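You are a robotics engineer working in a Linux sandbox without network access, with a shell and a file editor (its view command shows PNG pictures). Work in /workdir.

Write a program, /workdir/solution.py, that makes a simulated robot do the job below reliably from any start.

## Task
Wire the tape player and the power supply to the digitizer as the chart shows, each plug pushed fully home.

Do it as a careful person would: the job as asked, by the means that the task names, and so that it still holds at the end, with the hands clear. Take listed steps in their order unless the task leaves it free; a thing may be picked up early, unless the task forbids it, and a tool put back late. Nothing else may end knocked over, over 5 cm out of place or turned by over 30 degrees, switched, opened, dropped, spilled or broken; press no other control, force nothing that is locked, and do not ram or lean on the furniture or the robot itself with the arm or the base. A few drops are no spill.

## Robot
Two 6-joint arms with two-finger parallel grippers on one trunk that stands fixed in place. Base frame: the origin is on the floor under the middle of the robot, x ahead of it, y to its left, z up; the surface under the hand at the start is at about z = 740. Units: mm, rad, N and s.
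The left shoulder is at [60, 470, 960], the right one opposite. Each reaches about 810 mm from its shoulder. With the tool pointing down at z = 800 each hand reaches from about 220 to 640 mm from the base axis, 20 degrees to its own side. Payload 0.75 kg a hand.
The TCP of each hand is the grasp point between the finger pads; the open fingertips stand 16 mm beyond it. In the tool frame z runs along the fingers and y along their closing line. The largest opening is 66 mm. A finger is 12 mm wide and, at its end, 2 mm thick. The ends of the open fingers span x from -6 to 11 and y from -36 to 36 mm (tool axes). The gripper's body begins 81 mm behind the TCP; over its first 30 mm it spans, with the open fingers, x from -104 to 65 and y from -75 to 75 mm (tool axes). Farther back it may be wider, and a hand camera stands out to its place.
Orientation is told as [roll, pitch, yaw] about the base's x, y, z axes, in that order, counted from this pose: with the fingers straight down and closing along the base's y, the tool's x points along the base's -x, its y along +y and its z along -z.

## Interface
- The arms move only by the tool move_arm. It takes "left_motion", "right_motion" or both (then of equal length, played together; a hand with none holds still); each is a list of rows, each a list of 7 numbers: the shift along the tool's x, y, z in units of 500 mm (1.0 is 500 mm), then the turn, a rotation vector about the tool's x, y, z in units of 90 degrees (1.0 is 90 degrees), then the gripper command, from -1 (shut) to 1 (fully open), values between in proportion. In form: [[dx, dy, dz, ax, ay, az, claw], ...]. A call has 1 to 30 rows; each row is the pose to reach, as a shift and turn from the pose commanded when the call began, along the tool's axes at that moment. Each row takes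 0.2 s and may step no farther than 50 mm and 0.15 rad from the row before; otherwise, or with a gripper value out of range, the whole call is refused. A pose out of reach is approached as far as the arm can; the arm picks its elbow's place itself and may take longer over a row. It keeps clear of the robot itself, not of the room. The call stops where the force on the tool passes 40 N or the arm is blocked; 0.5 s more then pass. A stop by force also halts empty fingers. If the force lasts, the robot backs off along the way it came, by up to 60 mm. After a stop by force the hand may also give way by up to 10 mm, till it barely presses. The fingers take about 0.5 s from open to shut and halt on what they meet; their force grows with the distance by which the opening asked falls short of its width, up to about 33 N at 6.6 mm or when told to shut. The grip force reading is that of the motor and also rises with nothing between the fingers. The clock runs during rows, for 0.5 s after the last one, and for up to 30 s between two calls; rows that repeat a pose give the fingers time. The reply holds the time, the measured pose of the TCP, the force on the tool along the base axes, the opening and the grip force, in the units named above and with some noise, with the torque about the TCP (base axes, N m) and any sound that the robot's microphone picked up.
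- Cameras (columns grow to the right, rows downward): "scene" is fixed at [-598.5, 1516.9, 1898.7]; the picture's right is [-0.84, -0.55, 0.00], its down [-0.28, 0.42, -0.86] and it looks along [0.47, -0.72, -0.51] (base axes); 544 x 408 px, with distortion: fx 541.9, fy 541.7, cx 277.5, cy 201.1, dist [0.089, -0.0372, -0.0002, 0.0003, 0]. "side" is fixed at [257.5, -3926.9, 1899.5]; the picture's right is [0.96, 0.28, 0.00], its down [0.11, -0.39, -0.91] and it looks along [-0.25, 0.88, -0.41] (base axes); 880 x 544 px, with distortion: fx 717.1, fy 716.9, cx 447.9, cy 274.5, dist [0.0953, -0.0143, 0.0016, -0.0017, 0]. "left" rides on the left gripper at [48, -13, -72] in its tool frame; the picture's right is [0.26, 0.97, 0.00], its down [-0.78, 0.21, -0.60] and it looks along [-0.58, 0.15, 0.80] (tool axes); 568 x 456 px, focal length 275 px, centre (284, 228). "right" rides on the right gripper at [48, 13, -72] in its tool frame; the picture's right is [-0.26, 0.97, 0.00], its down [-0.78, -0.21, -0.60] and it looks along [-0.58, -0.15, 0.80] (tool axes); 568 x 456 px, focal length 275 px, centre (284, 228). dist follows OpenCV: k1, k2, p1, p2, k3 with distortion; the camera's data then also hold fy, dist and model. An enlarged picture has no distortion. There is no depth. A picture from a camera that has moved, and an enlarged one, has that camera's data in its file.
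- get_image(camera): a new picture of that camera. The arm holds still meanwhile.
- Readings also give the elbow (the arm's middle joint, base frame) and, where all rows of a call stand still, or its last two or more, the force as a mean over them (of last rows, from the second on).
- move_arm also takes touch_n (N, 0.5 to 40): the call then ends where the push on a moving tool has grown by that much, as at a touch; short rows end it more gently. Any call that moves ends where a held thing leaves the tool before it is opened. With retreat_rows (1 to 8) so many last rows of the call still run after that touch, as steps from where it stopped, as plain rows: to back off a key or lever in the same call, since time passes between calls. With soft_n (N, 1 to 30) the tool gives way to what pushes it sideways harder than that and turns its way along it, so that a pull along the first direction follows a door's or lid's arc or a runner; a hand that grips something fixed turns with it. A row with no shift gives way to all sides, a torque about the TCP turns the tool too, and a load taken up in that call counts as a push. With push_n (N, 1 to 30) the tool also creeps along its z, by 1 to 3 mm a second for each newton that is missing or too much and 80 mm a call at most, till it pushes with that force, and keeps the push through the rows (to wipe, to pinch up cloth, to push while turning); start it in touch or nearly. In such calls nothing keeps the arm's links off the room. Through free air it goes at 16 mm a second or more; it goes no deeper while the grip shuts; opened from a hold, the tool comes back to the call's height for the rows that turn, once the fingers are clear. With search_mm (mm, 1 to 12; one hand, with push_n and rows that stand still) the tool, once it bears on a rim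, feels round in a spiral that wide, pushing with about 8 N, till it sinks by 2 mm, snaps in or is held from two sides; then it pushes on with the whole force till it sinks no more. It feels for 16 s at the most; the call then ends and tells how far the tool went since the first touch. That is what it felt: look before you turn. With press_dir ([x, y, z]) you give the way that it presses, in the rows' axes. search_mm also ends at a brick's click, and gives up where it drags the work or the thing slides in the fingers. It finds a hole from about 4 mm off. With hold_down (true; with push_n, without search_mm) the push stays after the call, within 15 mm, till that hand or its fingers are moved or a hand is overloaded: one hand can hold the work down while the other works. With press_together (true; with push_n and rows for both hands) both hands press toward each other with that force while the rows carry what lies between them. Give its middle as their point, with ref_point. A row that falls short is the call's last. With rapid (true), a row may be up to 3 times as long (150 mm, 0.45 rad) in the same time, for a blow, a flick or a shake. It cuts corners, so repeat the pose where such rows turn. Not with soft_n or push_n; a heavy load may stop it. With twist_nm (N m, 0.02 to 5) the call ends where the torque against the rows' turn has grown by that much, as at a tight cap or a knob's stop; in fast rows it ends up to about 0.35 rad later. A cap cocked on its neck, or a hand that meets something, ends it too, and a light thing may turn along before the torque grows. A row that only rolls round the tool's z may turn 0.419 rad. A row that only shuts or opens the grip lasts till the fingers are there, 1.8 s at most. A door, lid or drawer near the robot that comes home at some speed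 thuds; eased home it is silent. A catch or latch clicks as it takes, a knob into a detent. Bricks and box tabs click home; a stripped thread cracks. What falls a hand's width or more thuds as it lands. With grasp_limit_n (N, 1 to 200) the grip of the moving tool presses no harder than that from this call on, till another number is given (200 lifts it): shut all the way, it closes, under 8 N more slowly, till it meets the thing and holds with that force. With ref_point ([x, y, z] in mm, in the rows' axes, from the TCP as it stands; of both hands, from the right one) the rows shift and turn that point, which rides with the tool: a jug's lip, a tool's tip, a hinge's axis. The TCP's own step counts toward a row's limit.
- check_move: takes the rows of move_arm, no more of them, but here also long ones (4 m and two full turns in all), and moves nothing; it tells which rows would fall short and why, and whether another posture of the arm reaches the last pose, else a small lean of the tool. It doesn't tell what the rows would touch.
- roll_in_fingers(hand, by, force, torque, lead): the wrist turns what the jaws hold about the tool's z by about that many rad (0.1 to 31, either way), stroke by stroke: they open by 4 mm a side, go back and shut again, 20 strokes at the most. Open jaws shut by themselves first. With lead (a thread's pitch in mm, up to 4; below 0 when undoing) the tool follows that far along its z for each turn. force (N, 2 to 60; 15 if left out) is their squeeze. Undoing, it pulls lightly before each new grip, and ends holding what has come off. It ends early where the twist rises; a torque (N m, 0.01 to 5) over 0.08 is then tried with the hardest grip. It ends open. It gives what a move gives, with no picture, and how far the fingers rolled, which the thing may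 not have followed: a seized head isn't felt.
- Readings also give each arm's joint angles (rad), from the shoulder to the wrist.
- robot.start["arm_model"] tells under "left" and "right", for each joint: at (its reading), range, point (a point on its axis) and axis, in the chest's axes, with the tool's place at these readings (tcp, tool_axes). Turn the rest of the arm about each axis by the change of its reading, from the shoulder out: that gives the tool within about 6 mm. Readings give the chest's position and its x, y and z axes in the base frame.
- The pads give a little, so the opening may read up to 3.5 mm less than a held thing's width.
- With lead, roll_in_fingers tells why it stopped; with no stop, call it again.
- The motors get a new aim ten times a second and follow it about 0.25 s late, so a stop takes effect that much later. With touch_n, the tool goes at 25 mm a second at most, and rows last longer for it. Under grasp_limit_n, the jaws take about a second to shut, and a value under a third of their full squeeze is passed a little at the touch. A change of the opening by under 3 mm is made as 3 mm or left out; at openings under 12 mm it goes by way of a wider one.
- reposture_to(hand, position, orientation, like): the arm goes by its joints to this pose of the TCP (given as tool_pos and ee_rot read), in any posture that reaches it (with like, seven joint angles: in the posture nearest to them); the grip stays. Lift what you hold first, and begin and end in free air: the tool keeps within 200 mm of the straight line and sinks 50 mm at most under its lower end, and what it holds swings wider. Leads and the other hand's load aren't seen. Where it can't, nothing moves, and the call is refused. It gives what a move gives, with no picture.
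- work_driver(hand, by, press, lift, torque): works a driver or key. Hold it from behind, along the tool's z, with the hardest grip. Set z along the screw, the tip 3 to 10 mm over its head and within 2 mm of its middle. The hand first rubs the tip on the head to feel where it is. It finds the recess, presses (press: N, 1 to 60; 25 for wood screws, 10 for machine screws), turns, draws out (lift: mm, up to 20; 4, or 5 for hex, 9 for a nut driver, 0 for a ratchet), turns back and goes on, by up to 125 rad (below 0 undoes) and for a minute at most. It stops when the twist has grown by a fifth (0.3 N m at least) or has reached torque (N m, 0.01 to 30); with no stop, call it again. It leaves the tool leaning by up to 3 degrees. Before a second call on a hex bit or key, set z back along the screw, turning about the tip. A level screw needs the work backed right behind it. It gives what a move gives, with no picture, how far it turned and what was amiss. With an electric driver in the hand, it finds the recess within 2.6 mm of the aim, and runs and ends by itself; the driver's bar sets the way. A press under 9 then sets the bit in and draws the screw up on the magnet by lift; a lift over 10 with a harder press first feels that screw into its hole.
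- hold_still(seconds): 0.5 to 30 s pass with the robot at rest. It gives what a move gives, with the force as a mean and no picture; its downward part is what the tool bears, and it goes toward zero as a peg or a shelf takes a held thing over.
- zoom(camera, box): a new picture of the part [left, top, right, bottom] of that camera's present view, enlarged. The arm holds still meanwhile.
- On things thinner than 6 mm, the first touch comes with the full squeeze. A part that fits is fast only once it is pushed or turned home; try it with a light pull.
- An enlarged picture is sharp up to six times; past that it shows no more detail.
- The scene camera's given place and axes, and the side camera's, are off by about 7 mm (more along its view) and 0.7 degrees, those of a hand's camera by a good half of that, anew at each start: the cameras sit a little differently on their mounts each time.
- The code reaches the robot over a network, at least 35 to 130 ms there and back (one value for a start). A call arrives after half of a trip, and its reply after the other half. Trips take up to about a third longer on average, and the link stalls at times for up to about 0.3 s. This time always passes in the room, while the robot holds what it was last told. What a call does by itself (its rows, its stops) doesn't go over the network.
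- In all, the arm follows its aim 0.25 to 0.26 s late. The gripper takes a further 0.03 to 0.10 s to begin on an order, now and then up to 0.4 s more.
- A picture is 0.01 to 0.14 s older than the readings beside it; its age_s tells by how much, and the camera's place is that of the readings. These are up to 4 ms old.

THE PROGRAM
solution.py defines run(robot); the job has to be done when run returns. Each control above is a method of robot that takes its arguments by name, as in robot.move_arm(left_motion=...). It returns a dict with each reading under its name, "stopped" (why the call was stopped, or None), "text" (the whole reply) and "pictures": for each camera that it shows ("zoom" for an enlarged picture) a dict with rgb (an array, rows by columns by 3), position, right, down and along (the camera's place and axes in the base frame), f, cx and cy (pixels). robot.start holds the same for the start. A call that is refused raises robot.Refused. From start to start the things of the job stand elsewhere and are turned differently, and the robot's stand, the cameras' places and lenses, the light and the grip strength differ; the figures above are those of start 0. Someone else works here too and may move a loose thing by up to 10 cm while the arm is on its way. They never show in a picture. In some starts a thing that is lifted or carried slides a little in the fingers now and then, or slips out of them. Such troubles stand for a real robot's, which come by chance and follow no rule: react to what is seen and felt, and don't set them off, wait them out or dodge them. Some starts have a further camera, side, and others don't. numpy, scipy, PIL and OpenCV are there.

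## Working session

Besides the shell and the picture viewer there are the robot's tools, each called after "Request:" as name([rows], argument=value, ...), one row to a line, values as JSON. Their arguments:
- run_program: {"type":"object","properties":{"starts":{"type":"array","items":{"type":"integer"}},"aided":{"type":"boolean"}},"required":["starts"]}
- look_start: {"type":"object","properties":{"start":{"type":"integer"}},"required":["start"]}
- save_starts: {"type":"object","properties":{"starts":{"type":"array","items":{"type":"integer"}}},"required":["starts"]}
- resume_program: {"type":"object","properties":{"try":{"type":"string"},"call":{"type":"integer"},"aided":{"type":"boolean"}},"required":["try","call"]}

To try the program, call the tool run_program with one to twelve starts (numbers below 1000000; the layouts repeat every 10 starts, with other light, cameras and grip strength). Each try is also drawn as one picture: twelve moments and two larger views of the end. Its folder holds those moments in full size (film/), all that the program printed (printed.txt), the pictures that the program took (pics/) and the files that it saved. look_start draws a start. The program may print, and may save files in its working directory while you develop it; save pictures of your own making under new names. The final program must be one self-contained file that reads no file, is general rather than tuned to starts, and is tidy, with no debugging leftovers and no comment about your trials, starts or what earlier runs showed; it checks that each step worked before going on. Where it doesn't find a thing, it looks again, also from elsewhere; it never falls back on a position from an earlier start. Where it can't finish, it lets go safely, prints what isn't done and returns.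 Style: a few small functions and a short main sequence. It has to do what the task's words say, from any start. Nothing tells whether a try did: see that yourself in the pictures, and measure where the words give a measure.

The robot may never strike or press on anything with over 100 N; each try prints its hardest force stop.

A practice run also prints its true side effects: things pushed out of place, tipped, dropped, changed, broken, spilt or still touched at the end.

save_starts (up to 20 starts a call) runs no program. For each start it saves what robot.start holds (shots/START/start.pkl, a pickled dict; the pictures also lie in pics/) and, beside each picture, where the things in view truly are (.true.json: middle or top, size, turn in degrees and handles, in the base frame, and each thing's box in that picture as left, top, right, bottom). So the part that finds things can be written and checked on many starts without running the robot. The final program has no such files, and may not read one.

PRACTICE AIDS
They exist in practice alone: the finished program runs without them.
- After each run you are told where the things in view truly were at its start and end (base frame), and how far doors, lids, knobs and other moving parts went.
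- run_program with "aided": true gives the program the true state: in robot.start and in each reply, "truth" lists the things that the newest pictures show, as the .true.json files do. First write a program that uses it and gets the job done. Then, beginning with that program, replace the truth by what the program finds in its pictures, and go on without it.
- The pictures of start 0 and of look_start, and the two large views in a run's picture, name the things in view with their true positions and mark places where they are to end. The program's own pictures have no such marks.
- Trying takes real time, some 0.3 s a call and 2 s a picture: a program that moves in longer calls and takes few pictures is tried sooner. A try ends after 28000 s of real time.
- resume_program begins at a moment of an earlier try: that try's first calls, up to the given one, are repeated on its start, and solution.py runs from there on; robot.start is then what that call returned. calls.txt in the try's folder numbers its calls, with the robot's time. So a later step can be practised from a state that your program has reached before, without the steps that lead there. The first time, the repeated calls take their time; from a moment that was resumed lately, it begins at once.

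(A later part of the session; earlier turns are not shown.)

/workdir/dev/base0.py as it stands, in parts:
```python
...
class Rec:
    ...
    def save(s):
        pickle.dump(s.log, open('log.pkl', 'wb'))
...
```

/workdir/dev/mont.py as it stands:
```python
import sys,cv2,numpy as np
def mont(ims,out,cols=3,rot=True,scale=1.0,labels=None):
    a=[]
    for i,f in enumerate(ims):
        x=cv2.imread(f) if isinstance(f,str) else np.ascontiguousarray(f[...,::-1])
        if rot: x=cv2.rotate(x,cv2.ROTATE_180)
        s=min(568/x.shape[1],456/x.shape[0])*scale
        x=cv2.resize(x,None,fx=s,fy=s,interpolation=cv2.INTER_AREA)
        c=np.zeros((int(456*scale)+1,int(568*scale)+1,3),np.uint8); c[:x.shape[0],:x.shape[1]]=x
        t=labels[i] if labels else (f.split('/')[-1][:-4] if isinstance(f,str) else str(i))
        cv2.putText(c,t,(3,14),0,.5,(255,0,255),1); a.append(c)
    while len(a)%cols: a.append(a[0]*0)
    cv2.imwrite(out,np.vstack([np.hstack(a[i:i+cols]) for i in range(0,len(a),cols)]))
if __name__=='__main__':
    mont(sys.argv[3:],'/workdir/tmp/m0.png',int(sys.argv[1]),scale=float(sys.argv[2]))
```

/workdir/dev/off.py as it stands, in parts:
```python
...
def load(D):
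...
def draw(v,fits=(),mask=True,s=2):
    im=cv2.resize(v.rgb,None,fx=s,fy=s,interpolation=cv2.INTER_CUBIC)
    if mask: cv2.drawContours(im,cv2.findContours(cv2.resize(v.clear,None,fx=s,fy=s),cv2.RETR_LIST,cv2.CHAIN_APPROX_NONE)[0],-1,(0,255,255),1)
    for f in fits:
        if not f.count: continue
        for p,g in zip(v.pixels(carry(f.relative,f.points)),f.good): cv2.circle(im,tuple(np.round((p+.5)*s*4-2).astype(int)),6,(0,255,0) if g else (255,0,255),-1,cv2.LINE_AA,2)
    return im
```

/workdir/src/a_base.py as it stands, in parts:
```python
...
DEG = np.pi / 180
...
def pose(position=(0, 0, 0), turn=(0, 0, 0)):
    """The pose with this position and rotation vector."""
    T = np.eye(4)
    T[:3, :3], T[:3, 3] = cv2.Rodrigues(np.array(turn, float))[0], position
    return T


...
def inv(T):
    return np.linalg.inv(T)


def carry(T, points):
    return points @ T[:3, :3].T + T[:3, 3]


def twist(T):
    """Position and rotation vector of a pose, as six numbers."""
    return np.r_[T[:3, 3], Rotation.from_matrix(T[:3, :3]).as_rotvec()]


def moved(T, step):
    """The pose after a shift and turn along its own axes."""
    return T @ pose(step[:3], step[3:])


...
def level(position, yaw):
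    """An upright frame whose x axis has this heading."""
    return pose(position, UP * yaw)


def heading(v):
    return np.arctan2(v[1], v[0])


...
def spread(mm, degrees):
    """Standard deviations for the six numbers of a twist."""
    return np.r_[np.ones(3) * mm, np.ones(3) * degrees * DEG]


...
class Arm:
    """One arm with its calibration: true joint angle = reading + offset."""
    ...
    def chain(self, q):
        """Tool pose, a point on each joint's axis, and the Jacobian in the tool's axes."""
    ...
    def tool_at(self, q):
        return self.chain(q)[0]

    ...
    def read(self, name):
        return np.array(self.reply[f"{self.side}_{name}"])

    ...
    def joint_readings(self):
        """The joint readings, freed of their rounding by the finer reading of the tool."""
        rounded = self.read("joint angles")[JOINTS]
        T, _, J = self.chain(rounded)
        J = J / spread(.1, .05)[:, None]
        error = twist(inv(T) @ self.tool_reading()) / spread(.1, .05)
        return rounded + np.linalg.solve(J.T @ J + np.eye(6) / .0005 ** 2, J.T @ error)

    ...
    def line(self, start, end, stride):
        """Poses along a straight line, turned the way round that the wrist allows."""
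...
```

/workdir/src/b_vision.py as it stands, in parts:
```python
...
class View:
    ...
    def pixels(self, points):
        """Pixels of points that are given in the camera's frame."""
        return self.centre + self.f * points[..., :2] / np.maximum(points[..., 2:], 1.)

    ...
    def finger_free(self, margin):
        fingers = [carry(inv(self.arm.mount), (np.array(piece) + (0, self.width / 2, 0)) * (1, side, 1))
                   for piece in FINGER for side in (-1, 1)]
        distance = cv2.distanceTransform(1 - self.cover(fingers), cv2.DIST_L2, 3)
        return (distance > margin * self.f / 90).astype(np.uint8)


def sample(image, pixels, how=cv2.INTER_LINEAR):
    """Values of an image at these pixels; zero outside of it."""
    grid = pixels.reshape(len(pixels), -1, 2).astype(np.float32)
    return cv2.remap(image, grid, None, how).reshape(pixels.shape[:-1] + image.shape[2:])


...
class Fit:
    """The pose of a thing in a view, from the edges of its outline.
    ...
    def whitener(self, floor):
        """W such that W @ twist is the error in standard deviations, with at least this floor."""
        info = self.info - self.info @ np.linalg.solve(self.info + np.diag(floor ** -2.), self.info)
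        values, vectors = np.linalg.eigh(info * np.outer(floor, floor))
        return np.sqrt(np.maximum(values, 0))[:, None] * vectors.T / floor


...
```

```bash
cd /workdir && cat > dev/cal2.py <<'E'
exec(open('/workdir/dev/off.py').read())
from scipy.optimize import least_squares
D=pickle.load(open('/workdir/tmp/cal1.pkl','rb'))
def mkarms(d):
    st=dict(d['start']); st['pictures']={s:dict(position=[0,0,0],right=[1,0,0],down=[0,1,0],along=[0,0,1]) for s in('left','right')}
    arms=[Arm(types.SimpleNamespace(start=st),s) for s in('left','right')]
    for a,m in zip(arms,d['mount']): a.given_mount=a.mount=m
    return arms
def grav(a,q):
    T,P,J=a.chain(q); ax=(T[:3,:3]@J[3:]).T
    coms=[((P[1]+P[2])/2,.8,1),((P[2]+P[4])/2,.7,2),(carry(T,np.array([0,0,-110.])),.7,5)]
    g=np.zeros(6)
    for c,m,last in coms:
        for j in range(last+1): g[j]+=np.cross(c-P[j],[0,0,-9.81*m])@ax[j]/1000
    return g
def whiten(info,floor):
    f=Fit.__new__(Fit); f.info=info; return f.whitener(floor)
N=12+6+6+1+6
def solve(d,use,floor=spread(.4,.1),truth=False):
    arms=mkarms(d); S=d['S']
    for s in S: s['W']=whiten(s['info'],floor); s['g']=grav(arms[s['arm']],s['q'])
    pr=np.r_[np.array([1.5]*6)*DEG,spread(2.5,.4),np.array([1,1,1,3,3,3])*.003*use[0]+1e-9,spread(3,.4)*use[1]+1e-9,.02*use[2]+1e-9,np.ones(6)*.015*use[3]+1e-9]
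    pr=np.r_[pr,pr,10,300,300,1,300,300,1]
    B=d['state']['boxes']; t=d['truth']['digitizer']
    def boxes(x): return [level((B[k][0,3],B[k][1,3],740+x[2*N]),heading(B[k][:3,0]))@level((x[2*N+1+3*k],x[2*N+2+3*k],0),x[2*N+3+3*k]) for k in(0,1)]
    def res(x,raw=False):
        bx=boxes(x); r=[]
        for s in S:
            a=arms[s['arm']]; p=x[N*s['arm']:]
            q=s['q']+p[:6]+p[12:18]*s['g']+p[25:31]*(s['q']-[.7,.3,1.6,0,1,1])
            cam=pose(a.shoulder)@pose(p[18:21],p[21:24])@pose(-a.shoulder)@a.tool_at(q)@moved(a.given_mount,p[6:12])
            rel=s['rel'].copy()
            if use[2]:
                c=carry(rel,np.array([0,[-75,0][s['box']],45.])); rel[2,3]+=c[2]*p[24]
            e=twist(inv(cam@rel)@bx[s['box']]); r.append(s['W']@e)
        return np.array(r)
    x=np.zeros(len(pr)); act=np.nonzero(pr>1e-8)[0]
    for it in range(5):
        r=res(x); w=1/np.sqrt(1+(r**2).sum(1)/[1e4,100,25,16,16][it])
        if it in(0,2):
            J=np.stack([(res(x+np.eye(len(x))[i]*pr[i]*1e-4)-r)/1e-4 for i in act],-1)
        Jw=(J*w[:,None,None]).reshape(-1,len(act)); H=Jw.T@Jw+np.eye(len(act))
        x[act]-=pr[act]*np.linalg.solve(H,Jw.T@(r*w[:,None]).ravel()+x[act]/pr[act])
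    r=res(x); m=np.linalg.norm(r,axis=1)
    sd=np.zeros(len(x)); sd[act]=np.sqrt(np.diag(np.linalg.inv(H)))*pr[act]
    cost=16*np.log(1+m**2/16).sum()+((x/pr)**2).sum()+np.linalg.slogdet(H)[1]
    err=carry(boxes(x)[1],np.array([70,0,0]))-[*t['centre'][:2],740]
    return x,sd,m,cost,err
if __name__=='__main__':
  for s in range(10):
    for use in [(0,0,0,0),(1,0,0,0),(0,1,0,0),(0,0,1,0),(0,0,0,1)]:
        x,sd,m,cost,err=solve(D[s],use)
        print(s,use,'cost %.0f med %.2f'%(cost,np.median(m)),'err',err,'mount',x[6:9],x[N+6:N+9],'f',x[[24,N+24]]*100,flush=True)
E
time python3 dev/cal2.py
```

```text
0 (0, 0, 0, 0) cost 708 med 2.84 err [-0.71  1.48  0.12] mount [-0.33 -0.53  0.96] [ 2.39 -0.95 -0.72] f [0. 0.]
0 (1, 0, 0, 0) cost 728 med 2.78 err [-0.89  1.55  0.38] mount [-0.39 -0.6   1.06] [ 2.33 -0.72 -0.65] f [0. 0.]
0 (0, 1, 0, 0) cost 705 med 2.72 err [-0.48  1.63 -0.15] mount [-0.12 -0.3   1.09] [ 2.19 -1.28 -0.45] f [0. 0.]
0 (0, 0, 1, 0) cost 710 med 2.87 err [-0.82  1.55  0.06] mount [-0.24 -0.56  1.76] [ 2.52 -0.95  0.47] f [-0.32 -0.52]
0 (0, 0, 0, 1) cost 746 med 2.72 err [-0.62  1.33  0.07] mount [-0.42 -0.77  1.3 ] [ 2.01 -1.18  0.01] f [0. 0.]
1 (0, 0, 0, 0) cost 723 med 2.57 err [-2.21  0.36 -0.51] mount [ 1.59  0.12 -4.61] [ 2.21 -1.44 11.82] f [0. 0.]
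1 (1, 0, 0, 0) cost 724 med 2.48 err [-2.18 -0.6   0.12] mount [ 1.23  0.63 -3.92] [ 2.21 -1.1  11.63] f [0. 0.]
1 (0, 1, 0, 0) cost 727 med 2.47 err [-1.9   0.25  0.1 ] mount [ 1.76  0.4  -4.83] [ 2.04 -1.02 12.07] f [0. 0.]
1 (0, 0, 1, 0) cost 715 med 2.51 err [-1.96  0.6  -0.7 ] mount [ 1.49 -0.   -3.73] [ 2.11 -1.44  8.67] f [-0.33  1.43]
1 (0, 0, 0, 1) cost 765 med 2.49 err [-1.17 -0.79 -1.13] mount [ 1.64  0.47 -3.77] [ 2.18 -1.85 12.38] f [0. 0.]
2 (0, 0, 0, 0) cost 782 med 2.93 err [ 1.53  6.68 -0.65] mount [-0.63 -2.76 -6.94] [  0.49   1.42 -11.32] f [0. 0.]
2 (1, 0, 0, 0) cost 771 med 2.53 err [ 2.1   6.1  -1.14] mount [-0.69 -2.59 -7.22] [  0.41   0.94 -10.9 ] f [0. 0.]
2 (0, 1, 0, 0) cost 717 med 2.33 err [ 2.13  6.82 -1.4 ] mount [-0.34 -2.92 -6.38] [  0.37   0.4  -10.86] f [0. 0.]
2 (0, 0, 1, 0) cost 774 med 2.71 err [ 1.37  6.54 -0.42] mount [-0.58 -2.59 -5.08] [ 0.52  1.55 -9.8 ] f [-0.7  -0.66]
2 (0, 0, 0, 1) cost 797 med 2.45 err [ 2.93  6.19 -1.71] mount [-0.26 -2.54 -7.08] [  0.18   0.91 -10.91] f [0. 0.]
3 (0, 0, 0, 0) cost 1005 med 4.36 err [ 9.   -0.72 -0.21] mount [-1.81 -0.09  1.1 ] [-0.3   2.68  8.02] f [0. 0.]
3 (1, 0, 0, 0) cost 986 med 3.85 err [ 8.97 -0.33 -1.05] mount [-1.92 -0.69  1.23] [0.   1.44 8.5 ] f [0. 0.]
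3 (0, 1, 0, 0) cost 884 med 3.32 err [ 7.66 -0.75 -0.85] mount [-2.32 -0.9   1.06] [-0.5   1.34  7.44] f [0. 0.]
3 (0, 0, 1, 0) cost 1001 med 4.32 err [ 8.82 -0.54 -0.15] mount [-1.73 -0.05  2.92] [-0.22  2.7   8.59] f [-0.74 -0.27]
3 (0, 0, 0, 1) cost 1009 med 4.09 err [ 6.43 -0.87  0.98] mount [-2.06 -0.54  1.45] [-0.11  2.33  6.7 ] f [0. 0.]
4 (0, 0, 0, 0) cost 666 med 2.58 err [-1.07 -2.6   0.11] mount [ 1.71  2.53 -5.09] [-1.69  1.52  4.68] f [0. 0.]
4 (1, 0, 0, 0) cost 675 med 2.65 err [-0.27 -3.07  0.19] mount [ 1.7   2.91 -4.9 ] [-1.75  1.72  4.83] f [0. 0.]
4 (0, 1, 0, 0) cost 648 med 2.47 err [-0.9  -2.95  0.08] mount [ 1.03  2.91 -4.32] [-1.43  1.78  4.78] f [0. 0.]
4 (0, 0, 1, 0) cost 669 med 2.57 err [-0.95 -2.57 -0.04] mount [ 1.61  2.42 -3.98] [-1.77  1.47  3.46] f [-0.35  0.53]
4 (0, 0, 0, 1) cost 705 med 2.50 err [-0.05 -2.91  0.36] mount [ 1.57  2.66 -5.17] [-1.86  1.46  5.59] f [0. 0.]
5 (0, 0, 0, 0) cost 762 med 2.95 err [ 2.24 -1.71 -0.74] mount [ 1.54  0.06 -4.04] [-3.81 -3.16 -1.43] f [0. 0.]
5 (1, 0, 0, 0) cost 764 med 2.89 err [ 2.55 -2.32  0.07] mount [ 1.22  0.35 -4.03] [-3.69 -2.92 -1.3 ] f [0. 0.]
5 (0, 1, 0, 0) cost 713 med 2.71 err [ 1.87 -1.43 -1.28] mount [ 1.19 -0.25 -4.31] [-3.26 -2.77 -1.07] f [0. 0.]
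5 (0, 0, 1, 0) cost 761 med 3.00 err [ 2.14 -1.55 -0.52] mount [ 1.44  0.02 -2.49] [-3.82 -3.04 -2.57] f [-0.59  0.47]
5 (0, 0, 0, 1) cost 768 med 2.70 err [ 3.25 -1.64 -0.29] mount [ 1.09  0.47 -4.87] [-3.58 -3.34  0.16] f [0. 0.]
6 (0, 0, 0, 0) cost 650 med 2.94 err [-4.66 -5.77 -2.3 ] mount [ 0.95 -0.53 -4.41] [ 0.03 -0.44  3.62] f [0. 0.]
6 (1, 0, 0, 0) cost 651 med 2.86 err [-4.56 -6.18 -0.74] mount [ 0.65  0.29 -4.67] [0.02 0.31 3.36] f [0. 0.]
6 (0, 1, 0, 0) cost 585 med 2.26 err [-5.04 -6.27 -0.94] mount [ 0.59  0.35 -4.02] [ 0.54 -0.04  3.82] f [0. 0.]
6 (0, 0, 1, 0) cost 656 med 3.00 err [-4.59 -5.66 -2.28] mount [ 0.92 -0.55 -4.08] [ 0.   -0.43  2.69] f [-0.13  0.41]
6 (0, 0, 0, 1) cost 708 med 2.82 err [-4.62 -5.66 -1.41] mount [ 0.9  -0.19 -4.51] [ 0.12 -0.07  3.61] f [0. 0.]
7 (0, 0, 0, 0) cost 758 med 3.13 err [ 0.78  8.76 -1.09] mount [ 0.73 -4.64 -0.08] [-1.75  2.01  4.11] f [0. 0.]
7 (1, 0, 0, 0) cost 746 med 3.34 err [1.61 8.34 0.12] mount [ 0.52 -3.58 -0.2 ] [-1.95  2.62  4.09] f [0. 0.]
7 (0, 1, 0, 0) cost 657 med 2.50 err [ 0.61  7.74 -0.19] mount [ 0.94 -3.8   1.22] [-0.96  2.32  3.81] f [0. 0.]
7 (0, 0, 1, 0) cost 760 med 3.10 err [ 0.67  8.93 -1.11] mount [ 0.73 -4.66  1.19] [-1.77  2.01  3.43] f [-0.52  0.28]
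7 (0, 0, 0, 1) cost 800 med 3.28 err [ 0.61  9.8  -0.42] mount [ 0.81 -4.71  0.09] [-1.61  2.36  4.16] f [0. 0.]
8 (0, 0, 0, 0) cost 663 med 3.00 err [4.16 0.79 0.56] mount [-0.7   2.05 -0.66] [-1.18  2.48  2.84] f [0. 0.]
8 (1, 0, 0, 0) cost 679 med 2.90 err [ 4.35  0.93 -0.34] mount [-0.58  1.75 -0.76] [-1.25  2.36  2.95] f [0. 0.]
8 (0, 1, 0, 0) cost 663 med 2.79 err [ 4.85  1.63 -0.39] mount [-0.45  1.66 -0.85] [-1.09  2.39  3.28] f [0. 0.]
8 (0, 0, 1, 0) cost 661 med 2.88 err [4.14 0.96 0.65] mount [-0.77  2.18  0.84] [-1.22  2.51  1.19] f [-0.55  0.69]
8 (0, 0, 0, 1) cost 711 med 2.80 err [ 5.12  0.49 -0.46] mount [-0.63  1.72 -0.1 ] [-1.2   2.23  3.68] f [0. 0.]
9 (0, 0, 0, 0) cost 704 med 2.90 err [-0.69 10.07  0.33] mount [0.28 0.75 8.89] [-0.62  2.6   3.67] f [0. 0.]
9 (1, 0, 0, 0) cost 707 med 2.83 err [-0.67 10.7  -0.15] mount [0.14 0.34 8.87] [-0.43  2.1   3.99] f [0. 0.]
9 (0, 1, 0, 0) cost 686 med 2.68 err [-1.51 10.45 -0.74] mount [-0.03  0.3   8.82] [-0.09  1.66  3.59] f [0. 0.]
9 (0, 0, 1, 0) cost 711 med 2.90 err [-0.67 10.04  0.32] mount [0.28 0.74 8.56] [-0.63  2.59  3.7 ] f [ 0.13 -0.01]
9 (0, 0, 0, 1) cost 745 med 2.75 err [-1.38  9.69  0.45] mount [0.12 0.67 9.01] [-0.24  2.46  3.31] f [0. 0.]
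real	0m46.036s
user	0m53.226s
sys	0m0.075s
```

```bash
cd /workdir && ls runs/00[5-7]_start0/pics/*.png | xargs -n1 basename | tr '\n' ' '; ls runs/007_start0/pics/*.png | wc -l;  python3 dev/mont.py 3 0.75 $(ls runs/007_start0/pics/*.png | grep -v -e scene -e side | tail -9)
```

```text
000_left.png 000_right.png 000_scene.png 000_side.png 005_left.png 009_left.png 013_right.png 018_right.png 020_right.png 021_left.png 024_right.png 025_zoom.png 031_right.png 032_zoom.png 039_right.png 040_zoom.png 041_left.png 000_left.png 000_right.png 000_scene.png 000_side.png 005_right.png 006_zoom.png 010_right.png 011_zoom.png 014_right.png 015_zoom.png 017_right.png 018_zoom.png 023_right.png 024_zoom.png 030_right.png 031_zoom.png 037_right.png 038_zoom.png 040_right.png 041_zoom.png 044_right.png 045_zoom.png 000_left.png 000_right.png 000_scene.png 000_side.png 4
```

View /workdir/tmp/m0.png

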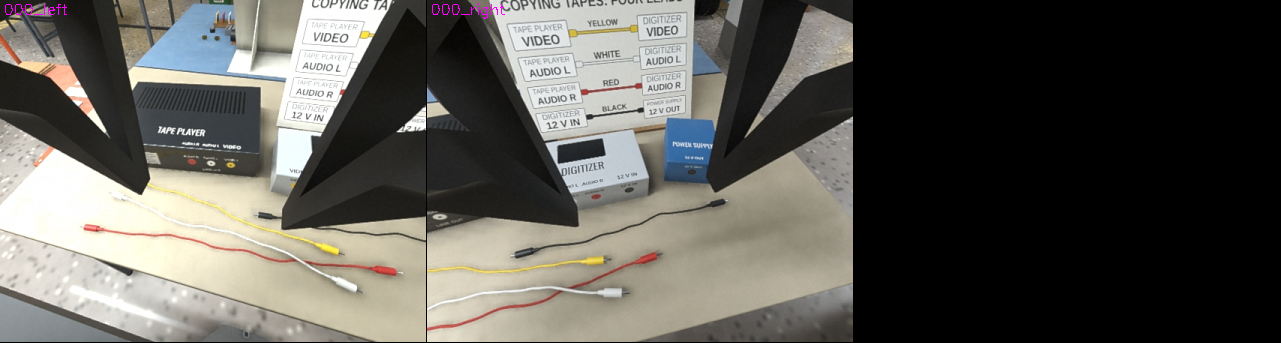

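```bash
cd /workdir && python3 dev/mont.py 3 0.9 runs/005_start0/pics/{024_right,025_zoom,031_right,032_zoom,039_right,040_zoom}.png runs/006_start0/pics/{006_zoom,011_zoom,015_zoom}.png
```

```text
(no output)
```

View /workdir/tmp/m0.png

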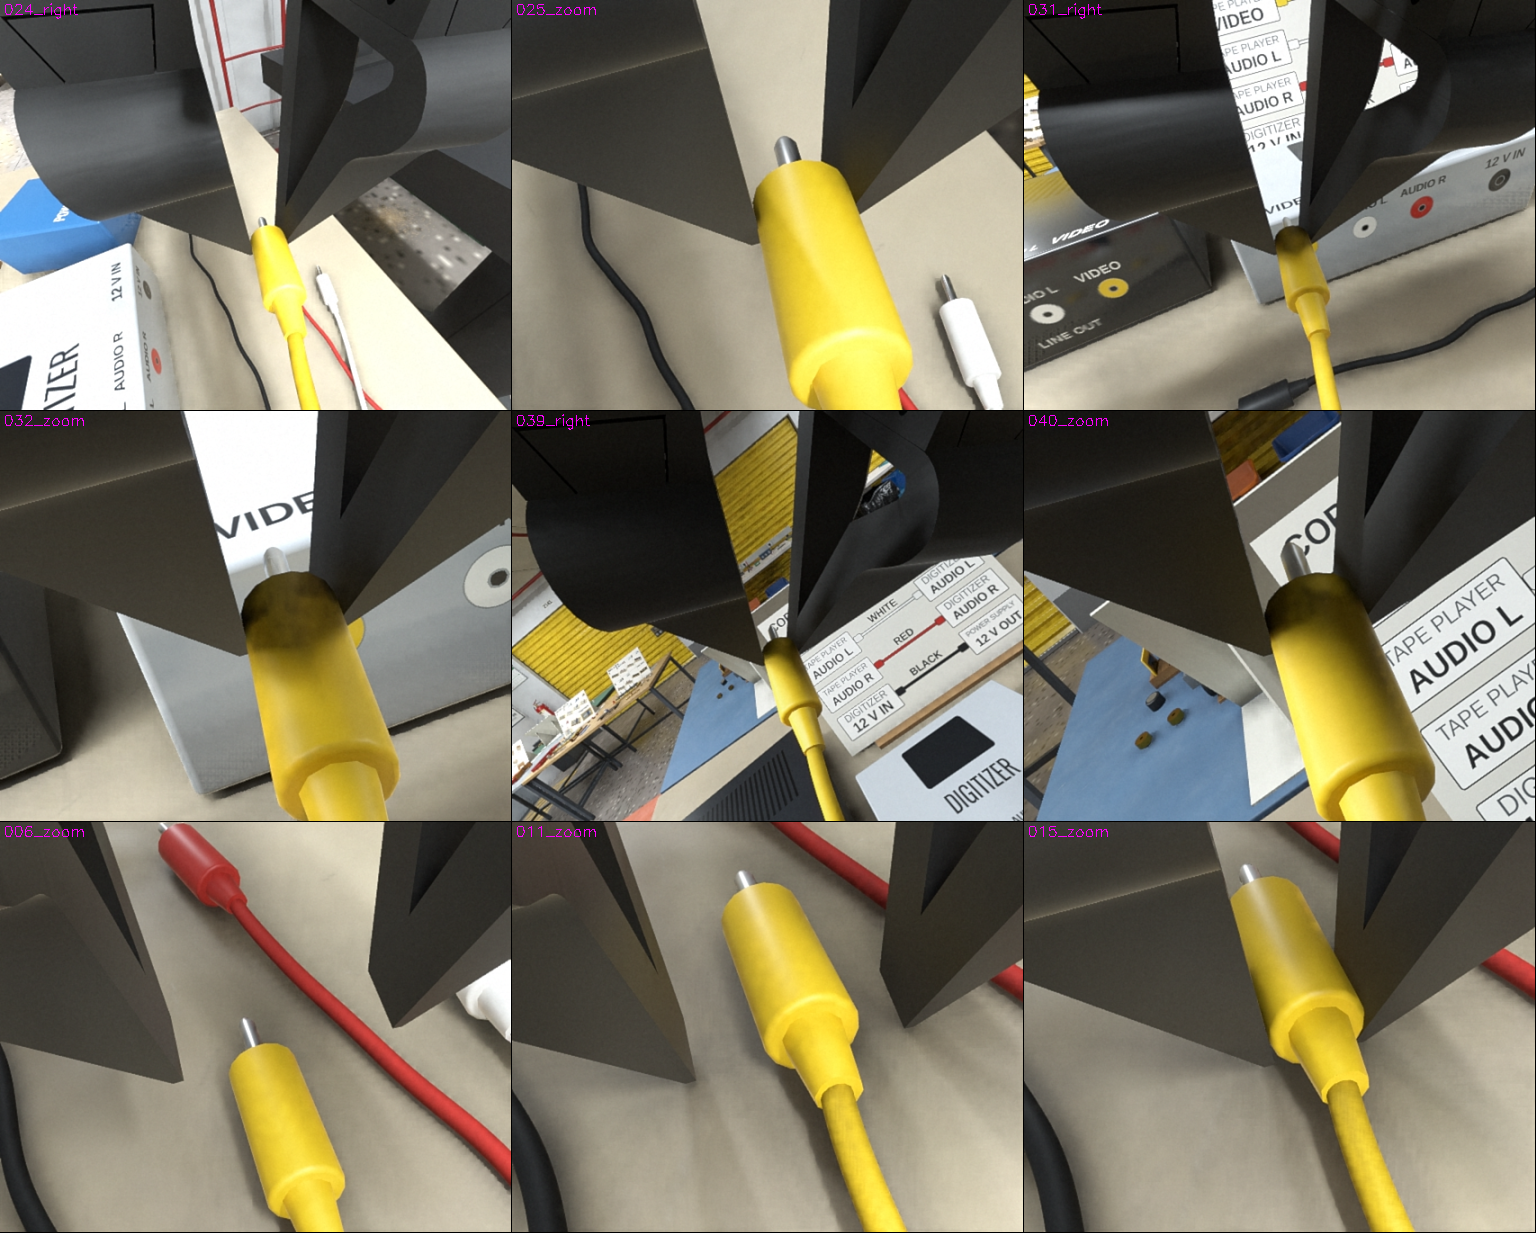

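```bash
cd /workdir && cat > tmp/a2.py <<'E'
exec(open('/workdir/dev/off.py').read())
ims=[]
for s in (0,9):
    log,arms,V=load(f'/workdir/runs/008_start{s}')
    for a,(o,m,_) in zip(arms,log[-1][3]['arms']): a.offset,a.mount=o,m
    for v in (V[-7:-4] if s==9 else V[-4:-1]):
        v.clear=v.finger_free(0); im=draw(v); im=(255*(im/255.)**.6).astype(np.uint8)
        for p in [(0,0,0),(0,0,16)]+[(x,sg*v.width/2,16) for x in(-6,6) for sg in(-1,1)]:
            cv2.circle(im,tuple(((v.pixels(carry(inv(v.arm.mount),np.array(p,float)))+.5)*2).astype(int)),3,(255,0,0),-1)
        ims.append(im); print(v.arm.side,v.width,v.arm.mount[:3,3])
mont(ims,'/workdir/tmp/m0.png',3,scale=1.1)
E
python3 tmp/a2.py
```

```text
right 66.1 [ 49.61  15.66 -72.53]
right 39.9 [ 49.61  15.66 -72.53]
right 12.9 [ 49.61  15.66 -72.53]
left 65.9 [ 43.37 -11.52 -65.97]
left 40.2 [ 43.37 -11.52 -65.97]
left 12.9 [ 43.37 -11.52 -65.97]
```

View /workdir/tmp/m0.png

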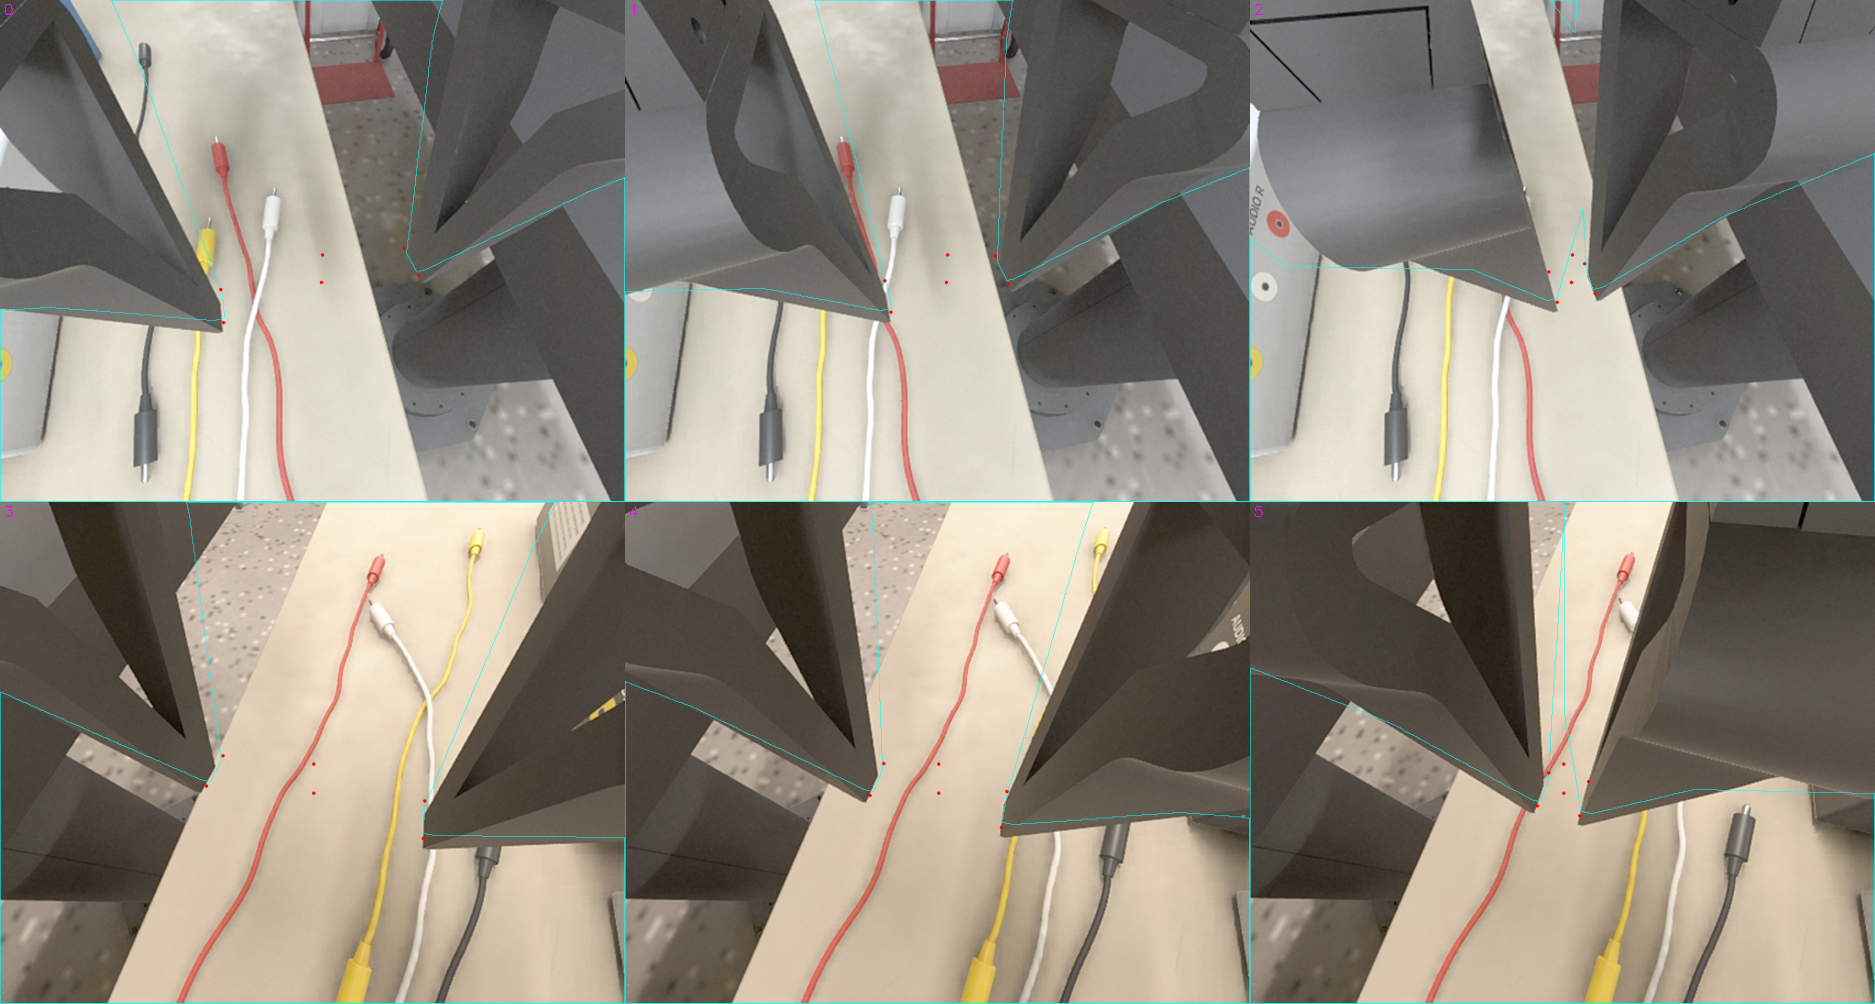

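```bash
cd /workdir && cat > dev/carve.py <<'E'
exec(open('/workdir/dev/off.py').read())
xs,ys,zs=np.arange(-40,45,.5),np.arange(-4,50,.5),np.array([18,16,14,10,0,-10,-20,-30,-40,-50])
G=np.stack(np.meshgrid(zs,xs,ys,indexing='ij'),-1)[...,[1,2,0]].reshape(len(zs)*len(xs),len(ys),3)
acc={}
for s in range(10):
    log,arms,V=load(f'/workdir/runs/008_start{s}')
    for a,(o,m,_) in zip(arms,log[-1][3]['arms']): a.offset,a.mount=o,m
    for v in V:
        if v.zoom: continue
        br=(v.lab[...,0]>45).astype(np.float32)+1
        for sg in(-1,1):
            P=carry(inv(v.arm.mount),(G+(0,v.width/2,0))*(1,sg,1))
            b=sample(br,v.pixels(P),cv2.INTER_NEAREST)*(P[...,2]>5)
            k=(s,v.arm.side,round(v.width/13),sg); acc[k]=np.maximum(acc.get(k,0),b)
A=np.array(list(acc.values())); n=(A>0).sum(0); free=(A>1.5).sum(0)/np.maximum(n,1)
by={w:np.array([a for k,a in acc.items() if k[2]==w]) for w in(1,3,5)}
im=np.stack([np.clip(1-4*(B>1.5).sum(0)/np.maximum((B>0).sum(0),1),0,1) for B in by.values()],-1).reshape(len(zs),len(xs),len(ys),3)
ims=[]
for z,i in zip(zs,im):
    i=cv2.resize((i*255).astype(np.uint8),None,fx=3,fy=3,interpolation=cv2.INTER_NEAREST)
    for x in range(-40,45,10): cv2.line(i,(0,int((x+40)*6)),(400,int((x+40)*6)),(255,0,255) if x else (0,0,255)); cv2.putText(i,str(x),(290,int((x+40)*6)),0,.4,(0,200,0))
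    for y in range(0,50,10): cv2.line(i,(int((y+4)*6),0),(int((y+4)*6),600),(255,0,255))
    cv2.putText(i,f'z={z}',(100,20),0,.7,(0,200,0),2); ims.append(i)
cv2.imwrite('/workdir/tmp/m0.png',np.vstack([np.hstack(ims[:5]),np.hstack(ims[5:])]))
E
time python3 dev/carve.py
```

```text
real	0m6.171s
user	0m6.515s
sys	0m0.635s
```

View /workdir/tmp/m0.png

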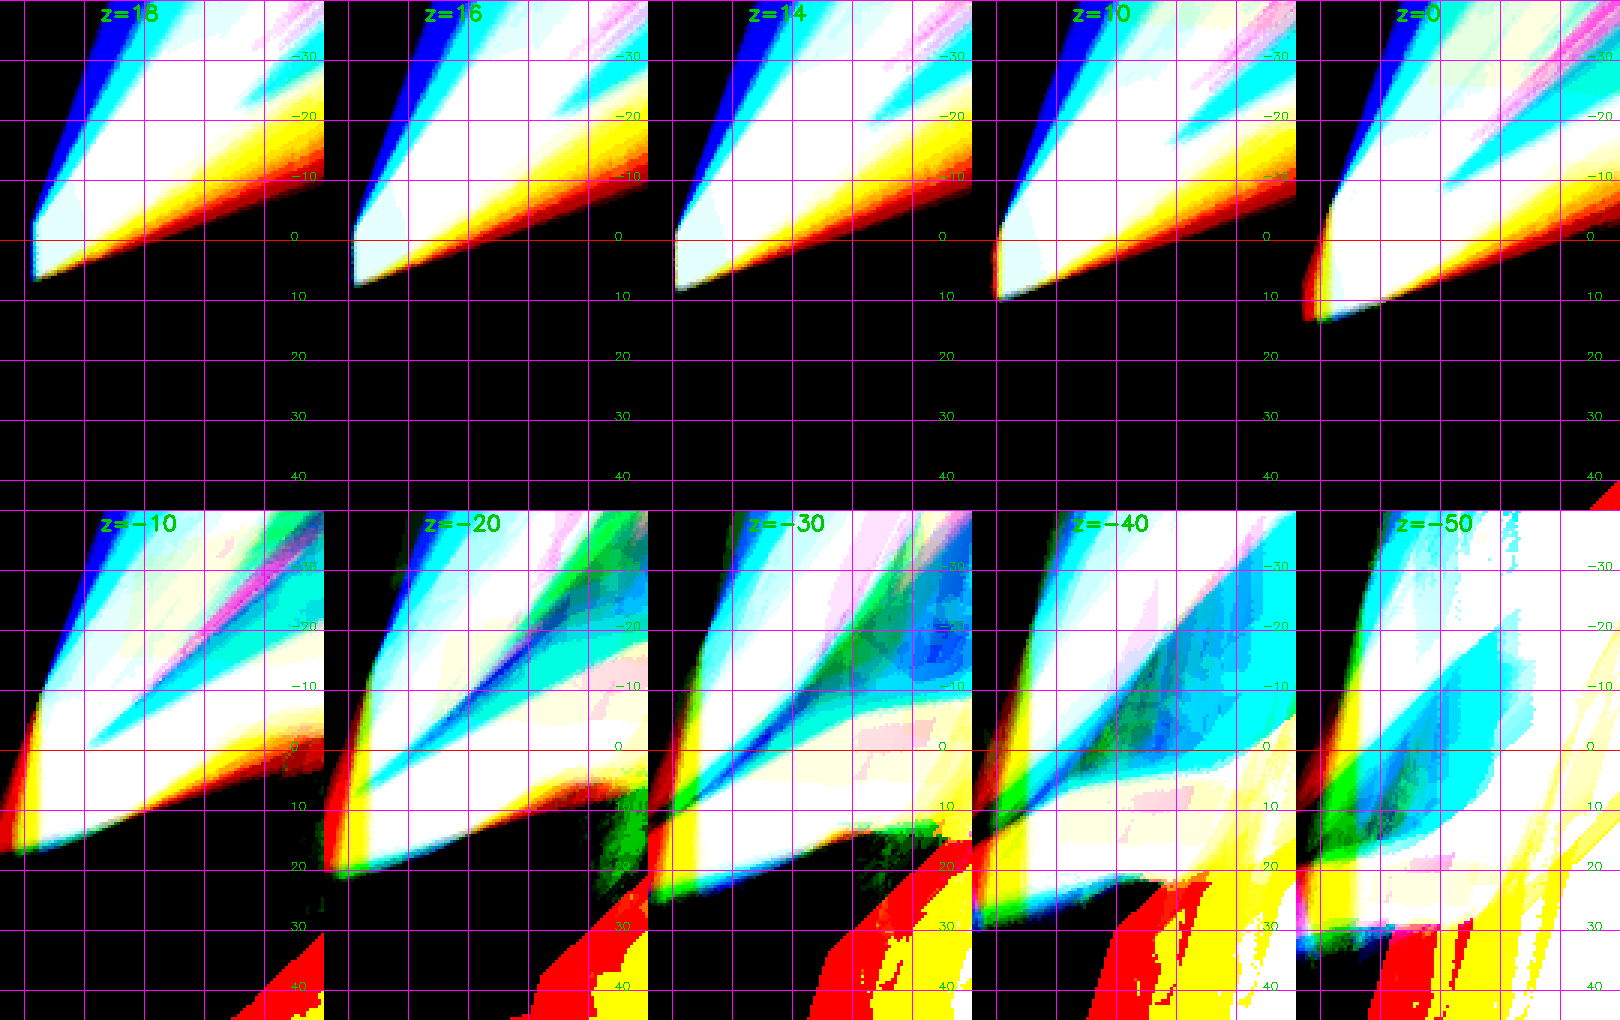

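```bash
cd /workdir && cat > dev/band.py <<'E'
exec(open('/workdir/dev/cal2.py').read().split("def whiten")[0])
R=[]
for s in range(10):
    log=pickle.load(open(f'/workdir/runs/008_start{s}/log.pkl','rb')); rob=types.SimpleNamespace(start=log[0][2])
    arms=[Arm(rob,x) for x in ('left','right')]
    for n,k,o,st in log[1:]:
        if n!='move_arm': continue
        ai=int('right_motion' in k); a=arms[ai]; a.reply=o
        if o['stopped'] or 'reach' in o['text']: continue
        rows=np.array(k[a.side+'_motion']); T0=st['arms'][ai][2]
        Ts=[moved(T0,r[:6]*np.r_[[500]*3,[np.pi/2]*3]) for r in rows]
        q=a.joint_readings()
        if q[4]<.3 or len(Ts)<7: continue
        qs=[q]
        for T in Ts[::-1]:
            qs.append(a.solve(T,qs[-1]))
            if qs[-1] is None: break
        if qs[-1] is None: continue
        qs=np.array(qs[:0:-1]); ns=(np.abs(qs-qs[-1]).max(1)<1e-4).sum()
        if len(qs)<ns+3: continue
        d=qs[-1]-qs[-ns-3]; d1=qs[-1]-qs[-ns-1]
        R.append(np.r_[s,ai,ns,qs[-1]-q,d,d1,grav(a,q),q])
R=np.array(R); np.save('/workdir/tmp/band.npy',R)
print(len(R))
for j in range(6):
    e,d,d1,g=R[:,3+j]*1e3,R[:,9+j],R[:,15+j],R[:,21+j]
    ok=(np.abs(d)>[.02,.06,.03,.02,.02,.02][j])&(np.sign(d)==np.sign(d1)); sg=np.sign(d)
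    A=np.c_[np.ones(len(e)),sg,g,sg*np.abs(g),d1][ok]; c=np.linalg.lstsq(A,e[ok],rcond=None)[0]
    print('joint',j,ok.sum(),'const,sign,g,sign|g|,speed',c,'res',(e[ok]-A@c).std().round(2),'g range',g.min().round(2),g.max().round(2))
    r=np.where(ok,e-np.c_[np.ones(len(e)),sg,g,sg*np.abs(g),d1]@c,np.nan)
    for ai in(0,1):
        print('   +',np.array([np.nanmean(r[(R[:,0]==s)&(R[:,1]==ai)&(sg>0)]) for s in range(10)]).round(1)); print('   -',np.array([np.nanmean(r[(R[:,0]==s)&(R[:,1]==ai)&(sg<0)]) for s in range(10)]).round(1))
E
python3 dev/band.py 2>&1 | grep -v -i -e warn -e nanmean
```

```text
233
joint 0 188 const,sign,g,sign|g|,speed [  0.45   3.12  -0.     0.   -78.33] res 8.65 g range -0.0 0.0
   + [-2.   1.9  4.  -1.9  2.3  0.5  0.8 -0.2  3.9 -0.1]
   - [  2.5  -1.5  10.9 -12.1   1.7  15.5  -1.8   5.7  -3.2  -0.6]
   + [-1.3 -2.3  1.6 -0.1 -1.1 -0.4 -0.1 -4.7  3.8 -2.6]
   - [ 5.2  3.2 -1.8 -2.4 -2.4 -3.9 -1.7 -3.2 -5.2  5.2]
joint 1 176 const,sign,g,sign|g|,speed [ 20.9   13.69  -4.65   1.43 -25.3 ] res 10.85 g range -0.25 8.56
   + [  3.8   6.6   5.9 -14.5   0.4  -4.   -5.6   9.7   3.5  -3.6]
   - [  5.8  -6.3   6.9 -15.8  -7.1  -5.4  -4.8  15.    4.3  -0.5]
   + [ 11.2   8.9   1.9  -0.2  -5.1 -13.7  -0.5   4.9   0.8   6.8]
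   - [ 5.5 -5.9 -6.7  1.1 -5.5 -1.5 -2.7 13.  -3.7  9.6]
joint 2 185 const,sign,g,sign|g|,speed [ -0.94  21.73  -0.92  -4.78 -30.48] res 11.85 g range 1.92 3.47
   + [-6.   0.1 -2.9 -1.3  7.3 -2.7  0.2 -6.7  1.2  0.4]
   - [ -5.2 -15.2  -3.4  -9.5  -2.5  15.2   3.    0.5  -2.5   0.7]
   + [ 8.3  4.9  5.2  2.2  0.9 -2.1  3.1 -4.   0.5 -2.7]
   - [-4.1 -3.  -3.  -2.4  4.7 29.1  4.2 -0.2 -4.2 -0.6]
joint 3 170 const,sign,g,sign|g|,speed [-1.89  0.76 17.1   9.82 -5.77] res 10.04 g range -0.46 0.49
   + [  6.7  -2.4 -11.3  23.5   9.4  -1.1  -4.2  -8.5  -1.8  -3.1]
   - [ 0.1 -5.8 -0.1 15.5  2.3  1.5 -2.  -4.8 -0.3  1.3]
   + [ -4.5 -10.7  -2.6   2.6   2.4   0.5  -2.6   3.4   4.8  -6.9]
   - [ 2.2 -2.6 -8.3 -2.7  2.7  2.2 -8.4 -3.9  1.7  4.8]
joint 4 198 const,sign,g,sign|g|,speed [  0.4    8.25   0.22  -7.88 -52.65] res 7.52 g range -0.53 0.38
   + [ 2.5  5.2 -1.7  2.1  6.5 -5.2  0.4  1.5 -1.9  0.2]
   - [ 7.2  4.3 -2.7 -0.3  7.1 -3.7 -0.5  7.9  1.2 -4.6]
   + [ 0.1  0.1  0.8 -2.4 -0.  -9.3  0.4  2.4 -0.1  2.9]
   - [-4.4  0.6  3.1 -0.3 -5.1 -1.6 -4.7 -0.3  2.4 -1.9]
joint 5 199 const,sign,g,sign|g|,speed [    0.68    -1.09 -5328.61 12507.38   -13.09] res 10.39 g range -0.0 0.0
   + [-4.3  2.2 -2.8 -6.3 -1.7  0.8  2.4 -2.7  4.7  0.4]
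   - [  4.4   0.   12.3 -14.7   2.    6.6   0.8  11.7  -4.6  -0.2]
   + [-3.9  5.9  6.3  2.5  3.4  2.   1.5 -6.1  3.1 -8.2]
   - [ 2.5 10.8 -5.7 -5.6 -3.5 -3.2 -2.  -2.8 -7.2  2. ]
```

```bash
cd /workdir && cat dev/base0.py; ls dev; sed -n '/^def run/,$p' runs/006_start0/solution.py | head -90
```

```text
import pickle, time, os
import numpy as np, cv2
from scipy.spatial.transform import Rotation as Ro
np.set_printoptions(precision=1, suppress=True, linewidth=200)
R0 = np.diag([-1., 1., -1.])
def rv(v): return Ro.from_rotvec(v).as_matrix()
def lg(R): return Ro.from_matrix(R).as_rotvec()
def ori(yaw, pitch=0., roll=0.):
    "degrees; pitch>0: fingers lean toward heading"
    return Ro.from_euler('xyz', np.radians([roll, -pitch, yaw])).as_matrix() @ R0
class Rec:
    def __init__(s, robot):
        s.r = robot; s.log = [('start', {}, robot.start)]; s.last = robot.start
        s.cmd = {h: s.pose(h) for h in ('left', 'right')}; s.claw = dict(left=1., right=1.)
    def call(s, name, **k):
        o = getattr(s.r, name)(**k); s.log.append((name, k, o))
        if 'left_tool_pos' in o: s.last = o
        return o
    def pose(s, h):
        return np.array(s.last[h + '_tool_pos']), Ro.from_euler('xyz', s.last[h + '_ee_rot']).as_matrix() @ R0
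    def go(s, h, p, R=None, claw=None, step=40, hold=1, **k):
        p0, Rc = s.cmd[h]; p = np.array(p, float)
        if R is None: R = Rc
        if claw is not None: s.claw[h] = claw
        d = Rc.T @ (p - p0); w = lg(Rc.T @ R)
        n = int(max(1, np.ceil(np.linalg.norm(d) / step), np.ceil(np.linalg.norm(w) / .13)))
        rows = [list(d * i / n / 500) + list(w * i / n / (np.pi / 2)) + [s.claw[h]] for i in list(range(1, n + 1)) + [n] * hold]
        o = s.call('move_arm', **{h + '_motion': [[float(x) for x in r] for r in rows]}, **k)
        s.cmd[h] = (p, R) if not o['stopped'] else s.pose(h)
        pm, Rm = s.pose(h)
        print(h, 'cmd', p, 'err', pm - p, np.degrees(lg(Rm @ R.T)), 'F', o[h + '_force'], 'w', o[h + '_grip_width'], o['stopped'], list(o['pictures']), 't', o['clock'])
        return o
    def save(s):
        pickle.dump(s.log, open('log.pkl', 'wb'))
JI = [0, 1, 3, 4, 5, 6]
class Kin:
    def __init__(s, start, h):
        m = start['arm_model'][h]; c = np.array([0, 0, 960.])
        s.at = np.array(m['at'])[JI]; s.lim = np.array(m['range'])[JI]
        s.pt = np.array(m['point'])[JI] + c; s.ax = np.array(m['axis'])[JI]; s.ax /= np.linalg.norm(s.ax, axis=1)[:, None]
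        s.tcp = np.array(m['tcp']) + c; s.R = Ro.from_matrix(np.array(m['tool_axes']).T).as_matrix()
    def fk(s, q):
        R = np.eye(3); t = np.zeros(3); P = []; A = []
        for i in range(6):
            P.append(R @ s.pt[i] + t); A.append(R @ s.ax[i])
            r = cv2.Rodrigues(s.ax[i] * (q[i] - s.at[i]))[0]
            t = t + R @ (s.pt[i] - r @ s.pt[i]); R = R @ r
        p = R @ s.tcp + t; A = np.array(A); P = np.array(P)
        return p, R @ s.R, np.vstack([np.cross(A, p - P).T, A.T])
    def ik(s, p, R, q):
        q = np.array(q, float)
        for _ in range(60):
            pp, RR, J = s.fk(q); e = np.r_[p - pp, 200 * lg(R @ RR.T)]; J = J.copy(); J[3:] *= 200
            if np.abs(e).max() < 1e-3: break
            d = np.linalg.solve(J.T @ J + 1 * np.eye(6), J.T @ e); q += d * min(1, .4 / np.abs(d).max())
        return q
def truth(o, name): return [t for t in o['truth'] if t['name'] == name]
OFF0 = dict(left=np.radians([0.03, 0.26, -0.42, -0.62, 1.39, 0.1]), right=np.radians([0.52, 0.19, -0.21, -1.01, -0.31, -2.56]))
class Rec2(Rec):
    def __init__(s, robot):
        super().__init__(robot); s.K = {h: Kin(robot.start, h) for h in ('left', 'right')}
    def q(s, h): return s.K[h].ik(*s.pose(h), np.array(s.last[h + '_joint angles'])[JI]) + OFF0[h]
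    def true(s, h): return s.K[h].fk(s.q(h))[:2]
    def goto(s, h, p, R, it=1, dq=0, **k):
        K = s.K[h]; qd = K.ik(np.array(p, float), R, s.q(h)); 
        import io, contextlib
        for i in range(it):
            q = s.q(h); e = qd - q
            hi = np.array([2, 9, 5, 2, 3, 3]) / 1e3; lo = -np.array([2, 27, 6, 2, 3, 3]) / 1e3
            c = np.where(e > .001, hi, np.where(e < -.001, lo, (hi + lo) / 2))
            if i and e[1] * ep[1] > 0 and abs(e[1]) > .001: c[1] = cp[1] + e[1]
            with contextlib.redirect_stdout(io.StringIO()): o = s.go(h, *K.fk(qd - OFF0[h] + c + dq)[:2], **k)
            ep, cp = e, c
            pm, Rm = s.true(h)
            print(h, 'goal', np.array(p), 'err', pm - p, np.degrees(lg(Rm @ R.T)), 'F', o[h + '_force'], 'w', o[h + '_grip_width'], o['stopped'])
            if np.linalg.norm(pm - p) < .8: break
        return o
def hd(a): return np.array([np.cos(np.radians(a)), np.sin(np.radians(a)), 0])
band.py
base0.py
build.sh
cal1.py
cal2.py
carve.py
fitarm.py
hook.py
idq.py
mont.py
off.py
plot.py
rect.py
sfm.py
stiff.py
t1.py
x1.py
def run(robot):
    r = Rec2(robot); h = 'right'
    try:
        r.goto('left', [330, 450, 1000], ori(0))
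        R = ori(-98, 18); c = np.array([384., -71 + 2, 746.5]) - 6 * hd(-98); g = c - 9.5 * R[:, 2]
        r.goto(h, g + [0, 0, 40], R, claw=-.1, it=2)
        look(r, h)
        r.goto(h, g, R, it=3)
        look(r, h)
        r.go(h, *r.cmd[h], claw=-1, hold=4)
        look(r, h)
        r.goto(h, g + [0, 0, 50], R)
        look(r, h)
        a = np.radians(-88); jack = np.array([559, -66.4, 785]) - 77 * hd(-88) - 70 * hd(2)
        R = ori(2, 18); g = jack - 9.5 * R[:, 2] - 31 * hd(2)
        r.goto(h, g - 25 * hd(2), R, it=3)
        look(r, h)
        r.goto(h, g - 5 * hd(2), R, it=4)
        look(r, h)
        r.goto(h, g - 1 * hd(2), R, it=4)
        look(r, h)
        o = r.call('move_arm', right_motion=[[0, 0, 0, 0, 0, 0, -1]] * 5, push_n=10, search_mm=4, press_dir=list(R.T @ hd(2)))
        print(o['text'], r.true(h)[0] - g)
        look(r, h)
        o = r.call('move_arm', right_motion=[[0, 0, 0, 0, 0, 0, -1]] * 10, push_n=20, press_dir=list(R.T @ hd(2)))
        print(o['text'], r.true(h)[0] - g)
        look(r, h)
    finally:
        r.save(); pickle.dump((r.cmd, r.claw), open('state.pkl', 'wb'))
```

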